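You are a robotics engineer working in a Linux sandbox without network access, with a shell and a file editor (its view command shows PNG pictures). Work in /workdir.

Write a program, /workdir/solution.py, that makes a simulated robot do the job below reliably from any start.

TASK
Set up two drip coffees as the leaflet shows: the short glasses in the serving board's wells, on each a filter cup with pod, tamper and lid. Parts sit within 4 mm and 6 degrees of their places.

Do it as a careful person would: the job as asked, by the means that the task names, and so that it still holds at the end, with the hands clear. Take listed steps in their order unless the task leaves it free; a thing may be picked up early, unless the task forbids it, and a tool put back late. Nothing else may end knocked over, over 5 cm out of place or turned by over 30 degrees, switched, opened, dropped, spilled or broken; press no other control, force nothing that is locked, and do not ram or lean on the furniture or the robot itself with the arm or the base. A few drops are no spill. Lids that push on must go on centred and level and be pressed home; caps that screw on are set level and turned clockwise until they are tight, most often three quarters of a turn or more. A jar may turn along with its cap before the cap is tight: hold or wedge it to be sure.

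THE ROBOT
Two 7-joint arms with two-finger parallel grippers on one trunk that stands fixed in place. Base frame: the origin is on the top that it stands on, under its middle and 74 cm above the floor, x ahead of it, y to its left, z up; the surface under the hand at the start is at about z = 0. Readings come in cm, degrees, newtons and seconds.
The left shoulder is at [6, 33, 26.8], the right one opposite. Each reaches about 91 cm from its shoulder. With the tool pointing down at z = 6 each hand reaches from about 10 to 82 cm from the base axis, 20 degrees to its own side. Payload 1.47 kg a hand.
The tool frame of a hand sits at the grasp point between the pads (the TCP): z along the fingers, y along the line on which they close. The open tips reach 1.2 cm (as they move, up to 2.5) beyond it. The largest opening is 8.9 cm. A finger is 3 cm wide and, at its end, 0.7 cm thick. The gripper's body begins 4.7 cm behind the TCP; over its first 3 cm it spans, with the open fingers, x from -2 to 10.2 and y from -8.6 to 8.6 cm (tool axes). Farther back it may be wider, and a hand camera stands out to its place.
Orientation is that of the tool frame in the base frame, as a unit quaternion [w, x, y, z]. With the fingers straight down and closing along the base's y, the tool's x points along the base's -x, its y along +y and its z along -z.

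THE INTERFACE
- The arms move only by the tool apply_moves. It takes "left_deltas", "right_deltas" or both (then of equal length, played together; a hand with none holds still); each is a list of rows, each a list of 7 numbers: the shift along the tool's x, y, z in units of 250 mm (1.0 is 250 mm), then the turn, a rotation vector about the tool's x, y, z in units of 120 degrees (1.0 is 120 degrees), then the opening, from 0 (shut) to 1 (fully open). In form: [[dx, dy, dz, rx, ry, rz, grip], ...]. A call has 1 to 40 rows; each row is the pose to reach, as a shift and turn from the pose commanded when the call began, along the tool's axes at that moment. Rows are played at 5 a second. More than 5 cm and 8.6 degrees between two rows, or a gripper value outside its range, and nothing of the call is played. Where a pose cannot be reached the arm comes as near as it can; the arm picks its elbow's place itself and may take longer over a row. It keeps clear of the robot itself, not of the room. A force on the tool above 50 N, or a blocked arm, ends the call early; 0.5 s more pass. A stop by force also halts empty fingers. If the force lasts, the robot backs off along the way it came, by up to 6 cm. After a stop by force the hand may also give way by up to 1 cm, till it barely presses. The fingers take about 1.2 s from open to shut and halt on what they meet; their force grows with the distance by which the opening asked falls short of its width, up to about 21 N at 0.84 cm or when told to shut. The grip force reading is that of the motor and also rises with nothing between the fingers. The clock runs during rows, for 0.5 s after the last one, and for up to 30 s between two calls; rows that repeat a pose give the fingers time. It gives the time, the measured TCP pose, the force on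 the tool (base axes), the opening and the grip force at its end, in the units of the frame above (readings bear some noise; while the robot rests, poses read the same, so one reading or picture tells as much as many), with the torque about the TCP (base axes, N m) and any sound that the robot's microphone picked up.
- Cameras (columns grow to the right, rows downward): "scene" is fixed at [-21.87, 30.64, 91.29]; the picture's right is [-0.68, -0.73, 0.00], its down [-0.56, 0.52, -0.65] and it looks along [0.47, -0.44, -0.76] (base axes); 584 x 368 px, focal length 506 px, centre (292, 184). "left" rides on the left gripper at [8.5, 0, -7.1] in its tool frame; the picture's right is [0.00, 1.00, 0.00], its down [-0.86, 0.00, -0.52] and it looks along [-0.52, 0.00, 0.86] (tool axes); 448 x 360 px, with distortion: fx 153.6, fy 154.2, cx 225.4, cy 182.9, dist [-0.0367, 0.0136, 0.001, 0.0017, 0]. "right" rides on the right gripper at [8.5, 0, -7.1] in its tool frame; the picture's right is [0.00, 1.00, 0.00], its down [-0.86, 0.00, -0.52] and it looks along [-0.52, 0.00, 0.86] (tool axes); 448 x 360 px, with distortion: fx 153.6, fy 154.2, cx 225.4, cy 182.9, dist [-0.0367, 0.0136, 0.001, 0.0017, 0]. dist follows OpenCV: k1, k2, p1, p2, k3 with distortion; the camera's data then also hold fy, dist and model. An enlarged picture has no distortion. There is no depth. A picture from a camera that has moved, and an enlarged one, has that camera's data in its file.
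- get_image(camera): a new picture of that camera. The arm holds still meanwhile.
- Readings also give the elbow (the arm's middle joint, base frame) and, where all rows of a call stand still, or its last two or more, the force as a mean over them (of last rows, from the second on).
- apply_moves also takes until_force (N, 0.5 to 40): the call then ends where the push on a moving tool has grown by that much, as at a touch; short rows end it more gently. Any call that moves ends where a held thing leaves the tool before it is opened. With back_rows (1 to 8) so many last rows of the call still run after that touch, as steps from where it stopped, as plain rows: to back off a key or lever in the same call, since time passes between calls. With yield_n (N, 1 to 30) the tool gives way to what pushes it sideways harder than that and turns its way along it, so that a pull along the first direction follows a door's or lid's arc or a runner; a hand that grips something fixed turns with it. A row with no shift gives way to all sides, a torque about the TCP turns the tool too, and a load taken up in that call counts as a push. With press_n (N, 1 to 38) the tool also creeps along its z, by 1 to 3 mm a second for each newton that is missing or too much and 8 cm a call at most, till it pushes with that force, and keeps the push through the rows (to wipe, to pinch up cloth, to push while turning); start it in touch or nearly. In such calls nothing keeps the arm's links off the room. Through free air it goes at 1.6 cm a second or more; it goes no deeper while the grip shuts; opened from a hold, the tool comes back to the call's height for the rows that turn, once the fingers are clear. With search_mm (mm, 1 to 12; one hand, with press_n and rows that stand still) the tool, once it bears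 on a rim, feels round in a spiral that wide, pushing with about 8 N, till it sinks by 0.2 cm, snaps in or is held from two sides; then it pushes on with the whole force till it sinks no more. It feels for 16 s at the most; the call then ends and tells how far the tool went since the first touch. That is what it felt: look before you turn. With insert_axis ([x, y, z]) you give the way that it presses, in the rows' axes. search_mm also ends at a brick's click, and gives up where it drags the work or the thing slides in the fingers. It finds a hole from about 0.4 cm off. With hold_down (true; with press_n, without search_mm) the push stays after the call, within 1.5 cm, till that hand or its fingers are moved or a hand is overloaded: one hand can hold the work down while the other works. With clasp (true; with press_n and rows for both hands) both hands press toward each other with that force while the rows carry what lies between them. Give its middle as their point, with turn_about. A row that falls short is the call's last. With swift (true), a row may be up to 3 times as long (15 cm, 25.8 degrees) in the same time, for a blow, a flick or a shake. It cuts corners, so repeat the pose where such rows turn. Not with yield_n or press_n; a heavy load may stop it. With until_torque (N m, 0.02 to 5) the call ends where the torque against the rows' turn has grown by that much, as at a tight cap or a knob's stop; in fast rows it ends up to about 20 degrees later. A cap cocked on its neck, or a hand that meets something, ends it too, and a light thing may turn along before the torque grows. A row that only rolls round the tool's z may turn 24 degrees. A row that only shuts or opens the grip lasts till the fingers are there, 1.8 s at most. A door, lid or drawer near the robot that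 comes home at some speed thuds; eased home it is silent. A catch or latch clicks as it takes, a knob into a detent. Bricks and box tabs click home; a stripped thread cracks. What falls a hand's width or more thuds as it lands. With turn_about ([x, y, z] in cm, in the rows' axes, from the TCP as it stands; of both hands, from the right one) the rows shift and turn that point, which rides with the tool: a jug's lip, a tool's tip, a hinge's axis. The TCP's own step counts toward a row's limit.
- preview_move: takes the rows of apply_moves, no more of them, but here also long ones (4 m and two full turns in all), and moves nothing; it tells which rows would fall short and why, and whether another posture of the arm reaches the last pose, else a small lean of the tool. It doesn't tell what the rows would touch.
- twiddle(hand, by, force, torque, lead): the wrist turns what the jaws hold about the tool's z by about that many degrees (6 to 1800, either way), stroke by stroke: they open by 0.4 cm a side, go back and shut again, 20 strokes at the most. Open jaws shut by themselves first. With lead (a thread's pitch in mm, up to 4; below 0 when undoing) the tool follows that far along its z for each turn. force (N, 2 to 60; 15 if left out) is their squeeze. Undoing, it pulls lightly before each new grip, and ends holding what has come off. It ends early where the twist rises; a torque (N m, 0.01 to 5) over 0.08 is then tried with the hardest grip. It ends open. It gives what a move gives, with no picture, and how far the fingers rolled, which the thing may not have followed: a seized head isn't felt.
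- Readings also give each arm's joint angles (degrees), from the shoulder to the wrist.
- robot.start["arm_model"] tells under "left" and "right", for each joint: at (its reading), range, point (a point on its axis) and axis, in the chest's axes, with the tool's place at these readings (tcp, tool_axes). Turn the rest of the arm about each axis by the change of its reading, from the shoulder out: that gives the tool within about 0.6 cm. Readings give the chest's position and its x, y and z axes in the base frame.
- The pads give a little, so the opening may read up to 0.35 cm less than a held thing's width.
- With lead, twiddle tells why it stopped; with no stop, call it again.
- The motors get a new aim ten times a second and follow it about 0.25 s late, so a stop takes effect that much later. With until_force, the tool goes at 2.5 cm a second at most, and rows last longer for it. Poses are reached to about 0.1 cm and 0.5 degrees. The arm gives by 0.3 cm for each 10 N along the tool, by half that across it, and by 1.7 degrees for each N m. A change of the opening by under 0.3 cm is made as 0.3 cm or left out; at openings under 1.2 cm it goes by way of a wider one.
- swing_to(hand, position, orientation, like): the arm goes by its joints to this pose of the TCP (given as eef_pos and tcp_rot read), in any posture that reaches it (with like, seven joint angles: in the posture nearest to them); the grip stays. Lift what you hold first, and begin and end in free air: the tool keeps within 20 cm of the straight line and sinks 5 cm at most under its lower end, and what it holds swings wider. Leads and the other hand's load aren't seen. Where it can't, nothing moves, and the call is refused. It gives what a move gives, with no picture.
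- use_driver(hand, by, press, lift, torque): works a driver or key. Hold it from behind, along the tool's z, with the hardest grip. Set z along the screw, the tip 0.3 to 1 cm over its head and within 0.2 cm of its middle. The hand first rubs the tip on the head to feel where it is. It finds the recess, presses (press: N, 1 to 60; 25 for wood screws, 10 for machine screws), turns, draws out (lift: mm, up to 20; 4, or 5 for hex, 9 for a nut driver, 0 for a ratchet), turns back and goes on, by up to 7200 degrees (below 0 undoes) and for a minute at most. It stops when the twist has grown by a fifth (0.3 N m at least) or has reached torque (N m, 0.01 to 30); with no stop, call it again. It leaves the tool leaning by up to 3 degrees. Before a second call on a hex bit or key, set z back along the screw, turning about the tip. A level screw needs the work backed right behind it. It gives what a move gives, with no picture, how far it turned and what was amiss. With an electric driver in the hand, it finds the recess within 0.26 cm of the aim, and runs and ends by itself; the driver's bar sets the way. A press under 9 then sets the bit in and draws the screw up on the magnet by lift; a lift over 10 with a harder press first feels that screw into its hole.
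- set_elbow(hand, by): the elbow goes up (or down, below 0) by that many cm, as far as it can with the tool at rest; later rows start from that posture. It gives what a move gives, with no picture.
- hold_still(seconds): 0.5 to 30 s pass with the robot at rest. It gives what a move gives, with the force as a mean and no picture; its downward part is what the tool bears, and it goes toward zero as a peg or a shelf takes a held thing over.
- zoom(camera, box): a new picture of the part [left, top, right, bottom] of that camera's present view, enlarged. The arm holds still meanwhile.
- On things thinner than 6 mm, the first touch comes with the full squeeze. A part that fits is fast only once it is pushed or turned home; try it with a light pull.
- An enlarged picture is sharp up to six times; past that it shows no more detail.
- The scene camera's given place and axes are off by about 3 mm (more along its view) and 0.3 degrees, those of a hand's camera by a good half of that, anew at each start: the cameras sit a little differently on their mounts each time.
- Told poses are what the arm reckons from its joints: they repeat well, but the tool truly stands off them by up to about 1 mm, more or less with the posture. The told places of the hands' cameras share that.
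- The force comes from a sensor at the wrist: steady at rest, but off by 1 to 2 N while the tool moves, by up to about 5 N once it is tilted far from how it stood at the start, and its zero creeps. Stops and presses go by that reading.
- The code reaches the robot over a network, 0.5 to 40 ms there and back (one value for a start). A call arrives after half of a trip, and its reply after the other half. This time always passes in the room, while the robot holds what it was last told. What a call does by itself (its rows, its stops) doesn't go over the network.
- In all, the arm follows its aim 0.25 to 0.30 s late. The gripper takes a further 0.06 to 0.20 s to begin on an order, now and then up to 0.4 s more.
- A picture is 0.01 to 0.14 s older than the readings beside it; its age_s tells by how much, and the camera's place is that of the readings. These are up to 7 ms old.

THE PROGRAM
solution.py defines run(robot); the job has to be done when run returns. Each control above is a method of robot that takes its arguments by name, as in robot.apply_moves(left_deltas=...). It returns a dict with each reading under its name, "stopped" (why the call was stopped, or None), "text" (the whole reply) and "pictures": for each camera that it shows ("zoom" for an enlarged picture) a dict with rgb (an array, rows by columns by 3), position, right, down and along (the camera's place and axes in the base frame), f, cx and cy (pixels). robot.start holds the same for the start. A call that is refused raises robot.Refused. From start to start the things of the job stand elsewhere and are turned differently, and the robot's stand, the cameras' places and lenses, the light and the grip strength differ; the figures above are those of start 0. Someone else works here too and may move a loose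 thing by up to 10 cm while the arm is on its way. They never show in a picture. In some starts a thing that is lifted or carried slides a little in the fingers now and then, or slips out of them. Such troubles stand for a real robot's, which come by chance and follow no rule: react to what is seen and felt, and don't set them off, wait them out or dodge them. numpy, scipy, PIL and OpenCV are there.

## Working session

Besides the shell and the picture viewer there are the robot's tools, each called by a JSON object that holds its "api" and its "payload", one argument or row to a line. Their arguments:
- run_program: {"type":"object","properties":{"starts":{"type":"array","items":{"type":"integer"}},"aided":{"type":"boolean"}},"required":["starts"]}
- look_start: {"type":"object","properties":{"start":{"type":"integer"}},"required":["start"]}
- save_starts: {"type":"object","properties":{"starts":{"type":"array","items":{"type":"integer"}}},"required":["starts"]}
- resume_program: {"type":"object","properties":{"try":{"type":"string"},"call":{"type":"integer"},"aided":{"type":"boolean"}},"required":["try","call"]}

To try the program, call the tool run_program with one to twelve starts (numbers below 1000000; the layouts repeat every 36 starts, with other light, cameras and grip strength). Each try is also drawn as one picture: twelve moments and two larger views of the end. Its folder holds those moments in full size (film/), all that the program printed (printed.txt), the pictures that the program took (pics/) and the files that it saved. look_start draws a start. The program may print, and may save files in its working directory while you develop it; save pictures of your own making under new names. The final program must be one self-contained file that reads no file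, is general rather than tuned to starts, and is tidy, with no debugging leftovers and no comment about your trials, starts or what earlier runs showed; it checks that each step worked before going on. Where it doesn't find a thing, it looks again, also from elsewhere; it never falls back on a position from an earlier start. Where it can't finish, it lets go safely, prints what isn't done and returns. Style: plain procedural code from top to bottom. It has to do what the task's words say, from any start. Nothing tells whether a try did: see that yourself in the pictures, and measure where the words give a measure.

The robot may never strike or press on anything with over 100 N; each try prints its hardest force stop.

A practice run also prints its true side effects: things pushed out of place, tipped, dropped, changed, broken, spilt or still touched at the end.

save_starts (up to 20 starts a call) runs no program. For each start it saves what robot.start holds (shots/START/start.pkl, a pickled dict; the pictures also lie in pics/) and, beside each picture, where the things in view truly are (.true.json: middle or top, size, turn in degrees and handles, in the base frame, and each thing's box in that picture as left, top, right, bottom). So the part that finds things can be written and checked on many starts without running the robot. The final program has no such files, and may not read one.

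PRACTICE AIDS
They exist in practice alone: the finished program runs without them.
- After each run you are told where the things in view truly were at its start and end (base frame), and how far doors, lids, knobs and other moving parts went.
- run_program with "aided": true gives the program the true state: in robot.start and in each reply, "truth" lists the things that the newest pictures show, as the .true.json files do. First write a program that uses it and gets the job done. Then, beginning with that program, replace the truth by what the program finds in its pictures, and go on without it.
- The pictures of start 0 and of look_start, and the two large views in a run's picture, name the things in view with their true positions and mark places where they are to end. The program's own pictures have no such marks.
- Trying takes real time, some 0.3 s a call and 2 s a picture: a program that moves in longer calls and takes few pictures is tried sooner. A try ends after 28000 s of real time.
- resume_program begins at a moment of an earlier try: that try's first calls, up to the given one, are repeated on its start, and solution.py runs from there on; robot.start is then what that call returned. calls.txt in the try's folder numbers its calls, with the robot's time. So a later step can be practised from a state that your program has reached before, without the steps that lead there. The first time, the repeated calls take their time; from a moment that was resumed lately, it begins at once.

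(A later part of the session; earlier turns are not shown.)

```bash
cd /workdir; cat dev/p5_survey.py; grep "survey" runs/022_start76/dev.log | cut -c1-600
```

```text
# ---------------------------------------------------------------- finding the things


def look_around(robot):
    """Raises both hands and turns their cameras round to map the room; False if the leaflet does not show."""
    pictures = []
    for height, rolls in ((34, (40, -70)), (42, (-150, -20, 90))):
        for hand in HANDS:
            rise(robot, hand, max(height, tool_pose(hand)[0][2]))
            pictures.append(take(robot, hand))
            q = posture(hand)
            for roll in np.sign(robot.start[hand + "_joint angles"][6]) * np.array(rolls):
                swing(robot, hand, np.array([*q[:6], roll]))
                pictures.append(take(robot, hand))
            ARMS[hand]["rest"] = posture(hand)
        map_room(pictures)
        if WORLD["leaflet"]:
            WORLD["board"] = board_in(pictures)
            dbg('room', WORLD['leaflet'], WORLD['wall'], WORLD['board'])
            for hand in HANDS:
                park(robot, hand)
            return True
    return False


def board_in(pictures):
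    return fit_outline(pictures, "brown", board_outline, table_poses(np.arange(0.0, 180, 10)))


def forget(part):
    WORLD["loose"] = [p for p in WORLD["loose"] if p is not part]


def record(found):
    """Enters sightings in the list of loose parts; of two kinds seen in one place the better match stays."""
    for part in found:
        clash = [p for p in WORLD["loose"]
                 if apart(p["at"], part["at"]) < PARTS[p["kind"]]["radius"] + PARTS[part["kind"]]["radius"] - 1]
        rivals = [p for p in clash if p["kind"] != part["kind"] and p["score"] >= part["score"]]
        if on_table([part["at"]], -2)[0] and not rivals:
            for p in clash:
                forget(p)
                if p["axis"] is UP and apart(p["at"], part["at"]) < 1.5:
                    part["score"] = max(part["score"], p["score"])
            WORLD["loose"].append(part)


def loose(kind):
    """The loose parts of a kind, the surest first."""
    return sorted((p for p in WORLD["loose"] if p["kind"] == kind), key=lambda p: -p["score"])


def lacking(kind):
    """The stacks that are still without their part of this kind."""
    return [stack for stack in WORLD["stacks"] if kind not in stack["parts"]]


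def record_fallen(pictures, kind):
    """Enters a fallen part in the list of loose parts, if the pictures show one; surplus sightings are dropped."""
    doubtful = [part for part in loose(kind) if part["score"] <= DOUBTFUL]
    WORLD["loose"] = [part for other in STEPS for part in loose(other)[:len(lacking(other))]
                      if other != kind or part["score"] > DOUBTFUL]
    found = fallen(pictures, kind)
    WORLD["loose"] += [found] if found else doubtful


def table_spots():
    """Spots all over the table, as far as the arms reach and the leaflet leaves room."""
    spots = TABLE_GRID[24:115:4, 40:161:4].reshape(-1, 3)
    reach = np.min([apart(spots, ARMS[hand]["point"][0]) for hand in HANDS], 0)
    back, side, _ = in_frame(WORLD["leaflet"], spots)
    return spots[on_table(spots, 2) & (reach < 92) & ((back < -1) | (np.abs(side) > LEAFLET_HALF_WIDTH + 1))]


def views_of(spots, used):
    """As few high poses as will show these spots, away from those used before: (hand, posture, TCP, spots shown)."""
    views = []
    for hand in HANDS:
        for tcp, axes, q, cost in zip(*high_poses(hand, (18.0, 28.0, 38.0, 48.0, 58.0, 64.0), 33, -12)):
            if np.isfinite(cost) and all(apart(tcp, before) > 9 for before in used):
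                camera = camera_at(hand, tcp, axes)
                u, v, seen = project(camera, spots)
                steep = lean_of(unit(camera["position"] - spots)) < 42
                central = (np.abs(u - camera["cx"]) < 150) & (v > 22) & (v < 185)
                views.append((hand, q, tcp, cost, seen & steep & central))
    todo, chosen = np.ones(len(spots), bool), []
    while views:
        *view, _, shown = max(views, key=lambda view: (view[4] & todo).sum() / (1 + 0.1 * view[3]))
        if not (shown & todo).any():
            break
        chosen.append((*view, spots[shown & todo]))
        todo &= ~shown
    return chosen


def find_board(robot):
    """Looks down on the table, first round the board's last place, until the board shows; False if it never does."""
    before, spots = WORLD["board"], table_spots()
    for area in [spots[apart(spots, before["at"]) < 6], spots] if before else [spots]:
        for hand, q, _, _ in views_of(area, []):
            board = travel(robot, hand, q) and board_in([take(robot, hand)])
            dbg('BOARD', board)
            if board:
                if before and abs(wrap(board["yaw"] - before["yaw"])) > 90:
                    board["yaw"] += 180
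                WORLD["board"] = board
                return True
    return False


def missing(kinds, least_score=0.0):
    return [kind for kind in kinds if sum(p["score"] > least_score for p in loose(kind)) < len(lacking(kind))]


def survey(robot, spots, used, kinds):
    """Looks down on these spots until the parts of these kinds have been seen well; returns the pictures."""
    pictures = []
    for hand, q, tcp, shown in views_of(spots, used) if missing(kinds, DOUBTFUL) else []:
        if not missing(kinds, DOUBTFUL):
            break
        used.append(tcp)
        if not travel(robot, hand, q):
            continue
        u, v, _ = project(camera_at(hand, *tool_pose(hand)), shown)
        for left in (45, 150, 255):
            for top in (0, 85):
                if ((np.abs(u - left - 75) < 62) & (np.abs(v - top - 60) < 50)).any():
                    pictures.append(take(robot, hand, [left, top, left + 150, top + 120]))
                    record(sightings(pictures[-1]))
    dbg('survey', [(p['kind'], p['at'][:2].round(1).tolist(), round(p['score'], 2)) for p in WORLD['loose']])
    return pictures


def search(robot, kinds):
    """Looks for missing parts: round where one was lost, then all over the table, and last for one that lies fallen."""
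    spots, used, known = table_spots(), [], list(WORLD["loose"])
    near = spots if WORLD["lost"] is None else spots[apart(spots, WORLD["lost"]) < 15]
    pictures = [picture for area in (near, near, spots) for picture in survey(robot, area, used, kinds)]
    if WORLD["lost"] is not None and pictures and missing(kinds, DOUBTFUL):
        for part in known:
            forget(part)
        record_fallen(pictures, kinds[0])
[  55.3] survey [('glass', [70.1, 41.2], 1.19), ('pod', [61.6, 30.4], 1.09), ('tamper', [76.2, 21.1], 1.07), ('cup', [32.3, 32.5], 1.23), ('glass', [29.0, -0.3], 0.65), ('tamper', [49.4, 5.9], 1.06), ('glass', [10.1, 20.9], 0.92), ('pod', [28.8, -8.4], 1.06), ('lid', [26.4, 10.7], 1.05), ('lid', [16.8, 2.1], 1.02)]
[  74.8] survey [('glass', [10.1, 20.9], 0.92), ('cup', [32.4, 32.6], 1.23), ('glass', [28.3, -2.4], 0.65), ('lid', [16.7, 2.7], 1.02), ('lid', [26.5, 11.3], 1.05), ('tamper', [76.3, 21.1], 1.07), ('pod', [29.2, -7.8], 1.06), ('cup', [52.7, 52.7], 1.19), ('glass', [70.0, 41.1], 1.19), ('pod', [61.3, 30.3], 1.19), ('tamper', [49.0, 6.1], 1.08)]
[  74.8] survey [('glass', [10.1, 20.9], 0.92), ('cup', [32.4, 32.6], 1.23), ('glass', [28.3, -2.4], 0.65), ('lid', [16.7, 2.7], 1.02), ('lid', [26.5, 11.3], 1.05), ('tamper', [76.3, 21.1], 1.07), ('pod', [29.2, -7.8], 1.06), ('cup', [52.7, 52.7], 1.19), ('glass', [70.0, 41.1], 1.19), ('pod', [61.3, 30.3], 1.19), ('tamper', [49.0, 6.1], 1.08)]
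```

```bash
cd /workdir; cat dev/p1_base.py dev/p4_see.py
```

```text
"""Sets up two drip coffees: glasses in the board's wells, then filter cups, pods, tampers and lids.

The hand cameras first map the room and find the parts by their circular edges. Each part is then looked at again,
taken, measured in the fingers, lowered into its seat by feel, and checked by eye before the next one is fetched.

Lengths are in cm, angles in degrees, and places in the base frame unless said otherwise.
"""
import cv2
import numpy as np
from scipy.sparse.csgraph import dijkstra
from scipy.spatial.distance import cdist
from scipy.spatial.transform import Rotation

HANDS = ("left", "right")
STEPS = ("glass", "cup", "pod", "tamper", "lid")
UP = np.array([0.0, 0.0, 1.0])

# Heights count from a part's underside.
#   gape, squeeze, width: the opening on the way to the part, the one asked to hold it, and the one then read
#   release: the opening with which it is let go in a stack
#   pinch, bite: the height at which it is held, and how far the finger tips reach beyond that
#   floor: the lowest that a finger tip may come
#   seat: the height of its underside over the table in the finished coffee
#   entry, into: how far above its seat it meets the rim that it goes into, and whose rim that is
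#   tilt: the most that the fingers may lean while they set it in
PARTS = {
    "glass": dict(radius=3.0, height=7.8, gape=8.4, squeeze=0.0, width=5.9, release=7.7,
                  pinch=7.0, bite=1.8, floor=3.0, seat=1.2, entry=1.2, into="well", tilt=50),
    "cup": dict(radius=4.2, height=5.8, gape=8.4, squeeze=0.0, width=5.85, release=7.65,
                pinch=5.0, bite=1.8, floor=2.0, seat=8.4, entry=0.6, into="glass", tilt=50),
    "pod": dict(radius=2.35, height=1.6, gape=6.8, squeeze=4.1, width=4.45, release=6.25,
                pinch=1.4, bite=0.9, floor=0.25, seat=9.2, entry=5.0, into="cup", tilt=15),
    "tamper": dict(radius=2.4, height=2.9, gape=4.0, squeeze=0.0, width=1.36, release=1.8,
                   pinch=2.4, bite=0.7, floor=0.6, seat=10.8, entry=3.4, into="cup", tilt=15),
    "lid": dict(radius=3.1, height=3.0, gape=4.2, squeeze=0.0, width=1.56, release=3.35,
                pinch=2.4, bite=0.7, floor=1.35, seat=13.5, entry=0.7, into="cup", tilt=50),
}
SOFT_POD_WIDTH = 4.62
BOARD_HALF = np.array([12.5, 5.8])
BOARD_TOP = 2.4
WELL_OFFSET = 6.2
LEAFLET_HALF_WIDTH, LEAFLET_RUN, LEAFLET_DEPTH, LEAFLET_TOP = 21.0, 13.45, 19.3, 26.5
FULL_OPENING = 8.87

READINGS = {}  # the robot's latest readings
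ARMS = {}  # for each hand: its kinematics, its camera, the opening asked and what it holds
WORLD = {}  # what has been seen: table, wall, leaflet, board, loose parts and the two stacks


def unit(v):
    return v / np.linalg.norm(v, axis=-1, keepdims=True)


def heading(yaw):
    """The level unit vector(s) at this angle from the base's x."""
    a = np.radians(yaw)
    return np.stack([np.cos(a), np.sin(a), 0 * a], -1)


def bearing(v):
    return np.degrees(np.arctan2(v[..., 1], v[..., 0]))


def wrap(angle):
    return (angle + 180) % 360 - 180


def apart(a, b):
    """The distance between places as seen from above."""
    return np.linalg.norm((a - b)[..., :2], axis=-1)


def lean_of(axis):
    """The angle between an axis and the vertical."""
    return np.degrees(np.arccos(np.clip(axis @ UP, -1, 1)))


def tool_axes(yaw, tilt=0.0):
    """Fingers down, the camera looking toward yaw, and the fingers swung that way by tilt."""
    angles = np.stack(np.broadcast_arrays(yaw, 180.0 - np.asarray(tilt)), -1)
    return Rotation.from_euler("ZY", angles, degrees=True).as_matrix()


def leaning(lean, toward):
    """The unit vector(s) that lean by this angle from the vertical, toward a bearing."""
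    lean = np.radians(lean)[..., None]
    return np.sin(lean) * heading(toward) + np.cos(lean) * UP


def tip_reach(opening):
    """How far the finger tips stand beyond the TCP: their links swing as they close."""
    return np.sqrt(5.5**2 - (3.55 - (FULL_OPENING - opening) / 2) ** 2) - 3.0


def note(reply):
    READINGS.update(reply)
    return reply


def tool_pose(hand):
    w, x, y, z = READINGS[hand + "_tcp_rot"]
    return np.array(READINGS[hand + "_eef_pos"]), Rotation.from_quat([x, y, z, w]).as_matrix()


def posture(hand):
    return np.array(READINGS[hand + "_joint angles"])


# ---------------------------------------------------------------- seeing

# The circular edges (radius, height) by which each thing is known.
RINGS = {
    "well": [(2.72, 0.0)],
    "glass": [(2.98, 7.8), (2.68, 7.8), (2.2, 1.1)],
    "cup": [(2.88, 5.8), (2.68, 5.8), (4.24, 0.9)],
    "pod": [(2.32, 1.25), (2.33, 0.85)],
    "tamper": [(2.4, 0.3)],
    "lid": [(3.12, 0.9)],
}
FINE_RINGS = {
    "well": [],
    "glass": [(2.45, 0.0)],
    "cup": [],
    "pod": [(2.07, 1.6), (2.3, 0.3)],
    "tamper": [(2.4, 0.12), (0.56, 2.9)],
    "lid": [(3.1, 0.7), (0.7, 3.0)],
}
# The two ends (radius, height) of the wall that shows against the table; of a glass, that is the inner one.
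WALLS = {
    "glass": [(2.2, 0.4), (2.72, 7.5)],
    "cup": [(2.88, 1.5), (2.88, 5.6)],
    "pod": [(2.35, 0.6), (2.35, 1.0)],
    "tamper": [(2.4, 0.0), (2.4, 0.3)],
    "lid": [(3.1, 0.7), (3.1, 0.9)],
}
LYING = {"glass": 86, "cup": 104}  # the lean of a tall part that lies on its side
# For each part, the usual match of its rings, and the colours on and round it: (colour, radius, height, least share).
LOOKS = {
    "glass": (0.58, [("green", 2.5, 7.8, 0.5), ("clear", 1.3, 1.1, 0.8), ("green", 3.8, 0.0, 0.6)]),
    "cup": (0.56, [("metal", 2.2, 5.8, 0.8), ("metal", 3.6, 0.95, 0.7), ("green", 5.0, 0.0, 0.4)]),
    "pod": (0.72, [("brown", 1.5, 1.6, 0.9), ("green", 3.2, 0.0, 0.5)]),
    "tamper": (0.86, [("metal", 1.8, 0.3, 0.8), ("green", 3.0, 0.0, 0.7)]),
    "lid": (0.85, [("metal", 2.4, 1.0, 0.7), ("dark", 0.35, 2.6, 0.5), ("green", 3.9, 0.0, 0.55)]),
}
DOUBTFUL = 0.75  # a part that matches by no more than this share of the usual may be something else, or may not stand
CAMERA_AT = np.array([8.5, 0.0, -7.1])
CAMERA_AXES = np.array([[0.0, 1.0, 0.0], [-0.856, 0.0, -0.517], [-0.517, 0.0, 0.856]])
TABLE_GRID = np.stack(np.meshgrid(np.arange(-20.0, 130), np.arange(-100.0, 101), [0.0], indexing="ij"), -1)[:, :, 0]


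def project(picture, points):
    """The pixels of points in a picture, and whether it shows them above the gripper's body."""
    d = points - picture["position"]
    depth = d @ picture["along"]
    x, y = (d @ picture[side] / np.maximum(depth, 1e-3) for side in ("right", "down"))
    u, v = picture["cx"] + picture["f"] * x, picture["cy"] + picture["f"] * y
    rows, columns = picture["rgb"].shape[:2]
    return u, v, (depth > 0) & (y < 0.72) & (u >= 0) & (v >= 0) & (u <= columns - 1) & (v <= rows - 1)


def sample(picture, layer, points):
    """A layer's values at the points (0 where they are out of view), and which are in view."""
    u, v, seen = project(picture, points)
    return layer[(v * seen + 0.5).astype(int), (u * seen + 0.5).astype(int)] * seen, seen


def camera_at(hand, tcp, axes):
    """The hand camera's whole view from a tool pose."""
    right, down, along = CAMERA_AXES @ axes.T
    return dict(ARMS[hand]["lens"], position=tcp + axes @ CAMERA_AT, right=right, down=down, along=along)


def hues(rgb):
    """Brightness, green over red and green over blue, the last two as logarithms."""
    red, green, blue = np.moveaxis(np.log(cv2.GaussianBlur(rgb.astype(np.float32), (0, 0), 1) + 3), -1, 0)
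    return np.exp(green), green - red, green - blue


def take(robot, hand, box=None):
    """An undistorted picture of a part of the hand's view, with its colours sorted against the table's green."""
    lens = ARMS[hand]["lens"]
    rows, columns = lens["rgb"].shape[:2]
    box = [0, 0, columns, rows] if box is None else box
    box = np.clip(box, [0, 0, 40, 40], [columns - 40, rows - 40, columns, rows])
    picture = robot.zoom(camera=hand, box=[int(b) for b in box])["pictures"]["zoom"]
    _, a, b = hues(lens["rgb"])
    table = (a > 0.15) & (b > 0.05)
    cast = np.median(a[table]) - 0.35, np.median(b[table]) - 0.22
    light, a, b = hues(picture["rgb"])
    a, b = a - cast[0], b - cast[1]
    green, brown = (a > 0.16) & (b > 0.03) & (light > 25), (a < -0.13) & (light > 12)
    dark = light < 0.42 * np.percentile(light, 99.5)
    return dict(picture, green=green, brown=brown, metal=~green & ~brown, clear=~brown, dark=dark,
                paper=(np.abs(a) < 0.12) & (b < 0.24) & (light > 90))


def take_of(robot, hand, point, size):
    """A picture of a stretch of about this size round a point."""
    view = camera_at(hand, *tool_pose(hand))
    d = point - view["position"]
    depth = max(d @ view["along"], 1.0)
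    xy = np.array([d @ view["right"], d @ view["down"]]) / depth
    r2 = min(xy @ xy, 2.0)
    middle = [view["cx"], view["cy"]] + view["f"] * xy * (1 + view["dist"][0] * r2 + view["dist"][1] * r2**2)
    half = view["f"] * size / 2 / depth * np.sqrt(1 + xy**2)
    return take(robot, hand, [*(middle - half), *(middle + half)])


def climb(score, start, spread, rounds=10, count=400):
    """The best-scoring parameters near the start, by drawing samples ever closer round the best ones."""
    random = np.random.default_rng(0)
    mean, cover = np.array(start, float), np.diag(np.square(spread, dtype=float))
    floor = cover * 1e-5
    for _ in range(rounds):
        tries = random.multivariate_normal(mean, cover, count)
        tries[0] = mean
        best = tries[np.argsort(-score(tries))[:count // 10]]
        mean, cover = best[:count // 40].mean(0), 0.85 * np.cov(best.T) + 0.15 * cover + floor
    return mean, score(mean[None])[0]


def fit_outline(pictures, colour, outline, poses):
    """Finds a flat thing of one colour on the green table, given outline(margin): points just inside and outside it."""

    def score(tries, margin):
        ahead, left = heading(tries[:, 2])[:, None], heading(tries[:, 2] + 90)[:, None]
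        base = tries[:, None] * [1, 1, 0]
        total = 0
        for points, sign in zip(outline(margin), (1, -1)):
            world = base + points[:, :1] * ahead + points[:, 1:2] * left + points[:, 2:] * UP
            taken = [sample(p, p[colour].astype(np.int8) - p["green"], world) for p in pictures]
            total = total + sign * (sum(v for v, _ in taken) / (sum(s for _, s in taken) + 1)).mean(1) / 2
        return total

    rough = np.concatenate([score(batch, 2.0) for batch in np.array_split(poses, len(poses) // 4000 + 1)])
    found = [climb(lambda tries: score(tries, 0.5) + score(tries, 1.5), pose, (1.5, 1.5, 4), 6, 200)
             for pose in poses[np.argsort(-rough)[:3]]]
    (x, y, yaw), value = max(found, key=lambda f: f[1])
    return dict(at=np.array([x, y, 0.0]), yaw=yaw) if value > 0.5 else None


def table_poses(yaws):
    spots = TABLE_GRID[25:115:3, 35:166:3, :2].reshape(-1, 2)
    return np.array([(x, y, yaw) for x, y in spots[on_table(spots)] for yaw in yaws])


def on_table(points, margin=0.0):
    outline = WORLD["table"]
    return np.array([cv2.pointPolygonTest(outline, (float(p[0]), float(p[1])), True) >= margin for p in points])


def leaflet_outline(margin):
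    """In the leaflet's frame, whose origin is the middle of its front foot and whose x runs backward."""
    slope = unit(np.array([LEAFLET_RUN, 0, LEAFLET_TOP]))
    half = LEAFLET_HALF_WIDTH
    edge = [np.array([(0, y, 0) + slope * m for y in np.linspace(-half + 3, half - 3, 7)]
                     + [(0, side * (half - m), 0) + slope * s for side in (-1, 1) for s in (3, 8, 14, 21)])
            for m in (margin, -margin)]
    edge[1][:7, [0, 2]] = -margin, 0
    return edge


def board_outline(margin):
    (a, b), along, across = BOARD_HALF, np.linspace(-0.8, 0.8, 6), (-0.6, 0, 0.6)
    return [np.array([(t * a, side * (b + m), z) for side in (-1, 1) for t in along]
                     + [(side * (a + m), t * b, z) for side in (-1, 1) for t in across])
            for m, z in ((-margin, BOARD_TOP), (margin + 0.4, BOARD_TOP / 2))]


def map_room(pictures):
    """Finds the table's outline, the leaflet, and the wall along the table's edge behind the leaflet."""
    green = np.any([sample(p, p["green"], TABLE_GRID)[0] for p in pictures], 0).astype(np.uint8)
    _, labels, stats, _ = cv2.connectedComponentsWithStats(cv2.morphologyEx(green, cv2.MORPH_OPEN, np.ones((4, 4))))
    cells = TABLE_GRID[(labels == 1 + stats[1:, cv2.CC_STAT_AREA].argmax()) & (green > 0)]
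    WORLD["table"] = cv2.convexHull(cells[:, :2].astype(np.float32))
    WORLD["leaflet"] = fit_outline(pictures, "paper", leaflet_outline, table_poses(np.arange(-130.0, 131, 8)))
    if WORLD["leaflet"]:
        yaws = WORLD["leaflet"]["yaw"] + np.arange(-30, 30, 0.5)
        depth = cells @ heading(yaws).T
        edge = np.percentile(depth, 99.8, axis=0)
        best = (depth > edge - 3).sum(0).argmax()
        WORLD["wall"] = dict(at=heading(yaws[best]) * (edge[best] + 0.5), yaw=yaws[best])


def edge_field(rgb, blur, over_noise=5):
    """Edges as complex numbers: twice their direction, and a size near 1 on the crest of any clear edge."""
    smooth = cv2.GaussianBlur(np.log(rgb.astype(np.float32) + 15), (0, 0), blur)
    gradient = cv2.Sobel(smooth, cv2.CV_32F, 1, 0) + 1j * cv2.Sobel(smooth, cv2.CV_32F, 0, 1)
    power = (np.abs(gradient) ** 2).sum(2)
    crest = cv2.dilate(power, np.ones((2 * int(1.5 * blur + 0.5) + 1,) * 2))
    noise = over_noise * np.percentile(power[power > 0], 40)
    return ((gradient**2).sum(2) / np.sqrt((power + noise) * (crest + noise))).astype(np.complex64)


def plan_view(picture):
    """The picture's edges as a camera looking straight down from the same place would see them."""
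    eye = picture["position"]
    rows, columns = picture["rgb"].shape[:2]
    rays = rays_of(picture, np.array([0, columns, 0, columns]), np.array([0, 0, rows, rows]))
    slopes = np.clip(rays[:, :2] / np.maximum(-rays[:, 2:], 0.05), -1.3, 1.3)
    step = max(1 / picture["f"], 0.12 / eye[2])
    low = slopes.min(0)
    x, y = np.meshgrid(*(np.arange(a, b + 8 * step, step) for a, b in zip(low, slopes.max(0))))
    u, v, seen = project(picture, eye + np.stack([x, y, -np.ones_like(x)], -1))
    source = cv2.GaussianBlur(picture["rgb"], (0, 0), 0.4 * step * picture["f"])
    flat = cv2.remap(source, np.float32(u), np.float32(v), cv2.INTER_LINEAR, borderMode=cv2.BORDER_REPLICATE)
    return dict(field=edge_field(flat, 0.9) * seen, low=low, step=step, eye=eye)


def upright(plan, kind):
    """Places where a part of this kind, standing on the table, matches the edges: (score, base), best first."""
    rings, eye, step, low = RINGS[kind], plan["eye"], plan["step"], plan["low"]
    top, total = eye[2] - rings[0][1], 0
    for radius, z in rings:
        depth = eye[2] - z
        pixels = radius / depth / step
        offsets = np.arange(-int(pixels) - 2, int(pixels) + 3)
        grid = offsets + 1j * offsets[:, None]
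        weight = np.maximum(1 - np.abs(np.abs(grid) - pixels), 0)
        kernel = (weight / weight.sum() * np.exp(2j * np.angle(grid))).astype(np.complex64)
        match = sum(cv2.filter2D(np.ascontiguousarray(part(plan["field"])), -1, np.ascontiguousarray(part(kernel)),
                                 borderType=cv2.BORDER_CONSTANT) for part in (np.real, np.imag))
        scale = top / depth
        aligned = np.column_stack([np.eye(2) * scale, (scale - 1) * low / step])
        match = cv2.warpAffine(match, aligned, match.shape[::-1], flags=cv2.INTER_LINEAR | cv2.WARP_INVERSE_MAP)
        total = total + match / len(rings)
    span = 2 * int(1.5 / top / step) + 1
    row, column = np.nonzero((total >= cv2.dilate(total, np.ones((span, span)))) & (total > 0.15))
    places = eye[:2] + (low + step * np.column_stack([column, row])) * top
    found = [(float(score), np.array([*place, 0.0])) for score, place in zip(total[row, column], places)]
    return sorted(found, key=lambda f: -f[0])[:8]


def share(picture, colour, base, radius, height):
    """How much of a level ring round this place shows the colour."""
    values, seen = sample(picture, picture[colour], circle(base, UP, radius, height, 24)[0])
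    return values.sum() / max(seen.sum(), 1)


def sightings(picture):
    """The loose parts that a picture shows standing on the table."""
    plan, found = plan_view(picture), []
    for kind, (usual, probes) in LOOKS.items():
        for score, at in upright(plan, kind):
            whole = project(picture, circle(at, UP, *RINGS[kind][0], 24)[0])[2].mean() > 0.65
            coloured = all(share(picture, colour, at, r, z) >= least for colour, r, z, least in probes)
            if whole and coloured and score > 0.62 * usual:
                found.append(dict(kind=kind, at=at, axis=UP, score=score / usual))
    return found


def rays_of(picture, u, v):
    return picture["along"] + (np.multiply.outer(u - picture["cx"], picture["right"])
                               + np.multiply.outer(v - picture["cy"], picture["down"])) / picture["f"]


def strangeness(picture):
    """Adds to a picture what belongs to nothing known: edges, sharp and softened, and patches paler than the table."""
    eye, (rows, columns) = picture["position"], picture["rgb"].shape[:2]
    rays = rays_of(picture, *np.meshgrid(np.arange(2, columns, 4), np.arange(2, rows, 4)))
    heights = np.array([0, 0.8, 1.6, BOARD_TOP, 3.5, 4.5, 6, 7.5, 9, 11, 13, 15])[:, None, None, None]
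    points = eye + rays * (heights - eye[2]) / np.minimum(rays[..., 2:], -0.01)
    x, y, z = np.abs(in_frame(WORLD["board"], points))
    off_board = np.where(z < BOARD_TOP + 0.1, np.maximum(x - BOARD_HALF[0], y - BOARD_HALF[1]), 50)
    board, face = (off_board < 0.7).any(0), (off_board[3] < -0.7) & (np.hypot(x[3] - WELL_OFFSET, y[3]) > 3.3)
    feet = np.min([apart(points, foot) for foot in [MAST[0, :3]] + [ARMS[hand]["point"][0] for hand in HANDS]], 0) < 8
    known = ((room_gap(points, {}) < 0.4) | feet).any(0) | ~on_table(points[0].reshape(-1, 3), 1).reshape(board.shape)
    table, free = (cv2.resize(np.float32(~known & mask), (columns, rows)) for mask in (~board, ~board | face))
    light, green, _ = hues(picture["rgb"])
    bare = picture["green"]
    usual_light, usual_green = (np.median(layer[bare]) if bare.any() else 0 for layer in (light, green))
    sharp = edge_field(picture["rgb"], 1.0, 30) * free
    soft = 2 * (cv2.GaussianBlur(sharp.real, (0, 0), 3) + 1j * cv2.GaussianBlur(sharp.imag, (0, 0), 3))
    pale = np.clip((usual_green - green - 0.08) / 0.05, -1, 1) * table * (light > 0.55 * usual_light)
    return dict(picture, soft=soft, sharp=sharp, pale=pale)


def outline_match(picture, edges, kind, base, axis):
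    """For poses of a part: how well they fit a picture's strange edges and pale patches, and how much shows."""
    seen = project(picture, base + axis * PARTS[kind]["height"] / 2)[2]
    base, axis = base[seen], axis[seen]
    side = unit(np.cross(axis, picture["position"] - base))[:, None]
    radius, height = np.linspace(*WALLS[kind], 6).T[..., None]

    def flanks(margin):
        return np.hstack([base[:, None] + axis[:, None] * height + s * side * (radius + margin) for s in (-1, 1)])

    curves = [circle(base, axis, r, z, 14) for r, z in RINGS[kind] + FINE_RINGS[kind][:1]]
    points, along = np.concatenate(curves + [(flanks(0), axis[:, None].repeat(12, 1))] * (kind in LYING), 2)
    (u, v, _), (u1, v1, _) = project(picture, points), project(picture, points + 0.01 * along)
    found, shown = sample(picture, picture[edges], points)
    core = [circle(base, axis, r - 0.4, z, 4)[0] for r, z in zip(radius, height)]
    inner = np.hstack(core + [flanks(-0.15), flanks(-0.4)])
    outer = np.hstack([flanks(0.15), flanks(0.5)])
    contrast = sample(picture, picture["pale"], inner)[0].mean(1) - sample(picture, picture["pale"], outer)[0].mean(1)
    result = np.zeros((2, len(seen)))
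    result[:, seen] = 0.3 * contrast - (found * np.exp(-2j * np.arctan2(v1 - v, u1 - u))).real.mean(1), shown.mean(1)
    return result


def settled(kind, poses):
    """The bases and axes of parts at rest on the table or board, given their middles' x and y, lean and bearing."""
    axis = leaning(poses[:, 2], poses[:, 3])
    base = poses[:, :3] * [1, 1, 0] - axis * PARTS[kind]["height"] / 2
    rims = np.hstack([circle(base, axis, r, z, 24)[0] for r, z in RINGS[kind] + FINE_RINGS[kind] + [(2.0, 0.0)]])
    x, y, z = in_frame(WORLD["board"], rims)
    ground = BOARD_TOP * (np.abs(x) < BOARD_HALF[0]) * (np.abs(y) < BOARD_HALF[1])
    return base + UP * (ground - z).max(1)[:, None], axis


def fallen(pictures, kind):
    """The part of this kind, however it lies or leans, that best explains what is strange in the pictures, or None."""
    pictures = [strangeness(picture) for picture in pictures]

    def score(poses, edges):
        rests = settled(kind, poses)
        match, shown = sum(outline_match(picture, edges, kind, *rests) for picture in pictures)
        propped = np.abs(poses[:, 2] - LYING.get(kind, 0))
        return match / (shown + 0.3) * (1 - 0.02 * np.minimum(propped, 10)) - 0.002 * apart(rests[0], WORLD["lost"])

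    spots = np.stack(np.meshgrid(np.arange(-10, 110, 0.6), np.arange(-85, 85, 0.6), [2.0]), -1).reshape(-1, 3)
    odd = [cv2.GaussianBlur(np.abs(p["soft"]) + np.maximum(p["pale"], 0), (0, 0), 1.5 * p["f"] / p["position"][2])
           for p in pictures]
    busy, shown = sum(np.array(sample(picture, layer, spots)) for picture, layer in zip(pictures, odd))
    spots = spots[np.argsort(-busy / (shown + 0.5))[:400], :2]
    pictures = [p for p in pictures if project(p, np.pad(spots, ((0, 0), (0, 1))))[2].any()]
    leans = (0, 1), (18, 6), (36, 10), (68, 20), (LYING.get(kind, 52), 30)
    poses = np.array([(*spot, lean, 360 * k / count) for spot in spots for lean, count in leans for k in range(count)])
    rough, fits = np.concatenate([score(batch, "soft") for batch in np.array_split(poses, 10)]), []
    for _ in range(8):
        pose = poses[rough.argmax()]
        rough[(apart(poses[:, :2], pose[:2]) < 2) & (leaning(*poses[:, 2:].T) @ leaning(*pose[2:]) > 0.9)] = -1
        for edges, spread in (("soft", (0.4, 0.4, 4, 10)), ("sharp", (0.2, 0.2, 2, 4))):
            pose, value = climb(lambda tries: score(tries, edges), pose, spread, 6, 120)
        fits.append((value, pose))
    dbg('FALLEN', kind, len(pictures), *[x for f in sorted(fits, key=lambda f: -f[0])[:4] for x in (float(f[0]), f[1].round(1))])
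    value, pose = max(fits, key=lambda fit: fit[0])
    (base,), (axis,) = settled(kind, pose[None])
    return dict(kind=kind, at=base, axis=axis, score=DOUBTFUL) if value > 0.3 else None


def measure(picture, kind, base, axis, shift, tilt, squash=np.eye(3)):
    """Fits a thing's rings to a picture's edges, given its likely pose and the leeway: base, axis and match."""
    rings = np.array(RINGS[kind] + FINE_RINGS[kind])
    across = circle(np.zeros(3), axis, np.radians(1), 0.0, 4)[0][:2]
    spread = np.array([*np.broadcast_to(shift, 3), tilt, tilt])
    field = edge_field(picture["rgb"], 1.2)
    field = np.dstack([field.real, field.imag])
    offsets = np.arange(-90, 90.1, 0.5)

    def outline(x):
        direction = unit(axis + x[3:] @ across)
        points, along = np.concatenate([circle(0.0, direction, r, z, 60) for r, z in rings], 1) @ squash
        return np.array([base + x[:3] + points, along])

    def pixels(points):
        u, v, _ = project(picture, points)
        return u + 1j * v

    points = outline(np.zeros(5))[0] - base
    rays = picture["position"] - base - points
    shown = project(picture, points + base)[2]
    for radius, z in rings if kind != "glass" else []:
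        rise = z - points @ axis
        crossing = points + rays * (rise / (rays @ axis))[:, None] - axis * z
        shown &= (rise < 0.01) | (np.linalg.norm(crossing, axis=1) > radius)
    if shown.sum() < 30:
        return base, axis, 0.0

    def scorer(x, blur):
        points, along = outline(x)[:, shown]
        at = pixels(points)
        normal = np.exp(1j * np.angle(1j * (pixels(points + 0.01 * along) - at)))
        slopes = np.array([((pixels(outline(x + 0.01 * e)[0, shown]) - at) / normal).real for e in np.eye(5)]) / 0.01
        spots = at[:, None] + normal[:, None] * offsets
        edges = cv2.remap(field, np.float32(spots.real), np.float32(spots.imag), cv2.INTER_LINEAR) @ [1, 1j]
        match = (edges / normal[:, None] ** 2).real
        match = cv2.GaussianBlur(np.maximum(match, 0), (0, 1), 2 * blur).ravel()
        rows = np.arange(len(at)) * len(offsets)

        def score(tries):
            steps = np.clip(2 * ((tries - x) @ slopes - offsets[0]) + 0.5, 0, len(offsets) - 1).astype(int)
            return match[rows + steps].mean(1) - 0.006 * np.square(tries / spread).sum(1)

        return score

    tries = np.random.default_rng(0).normal(size=(12000, 5)) * spread * 1.2
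    rough, fits = scorer(np.zeros(5), 2.0)(tries), []
    for _ in range(6):
        x = tries[rough.argmax()]
        rough[np.linalg.norm((tries - x) / spread, axis=1) < 0.8] = -1
        for blur, reach in ((1.5, 0.3), (0.4, 0.1)):
            x, value = climb(scorer(x, blur), x, spread * reach, 8, 240)
        fits.append((value, x))
    value, x = max(fits, key=lambda fit: fit[0])
    return base + x[:3], unit(axis + x[3:] @ across), value
```

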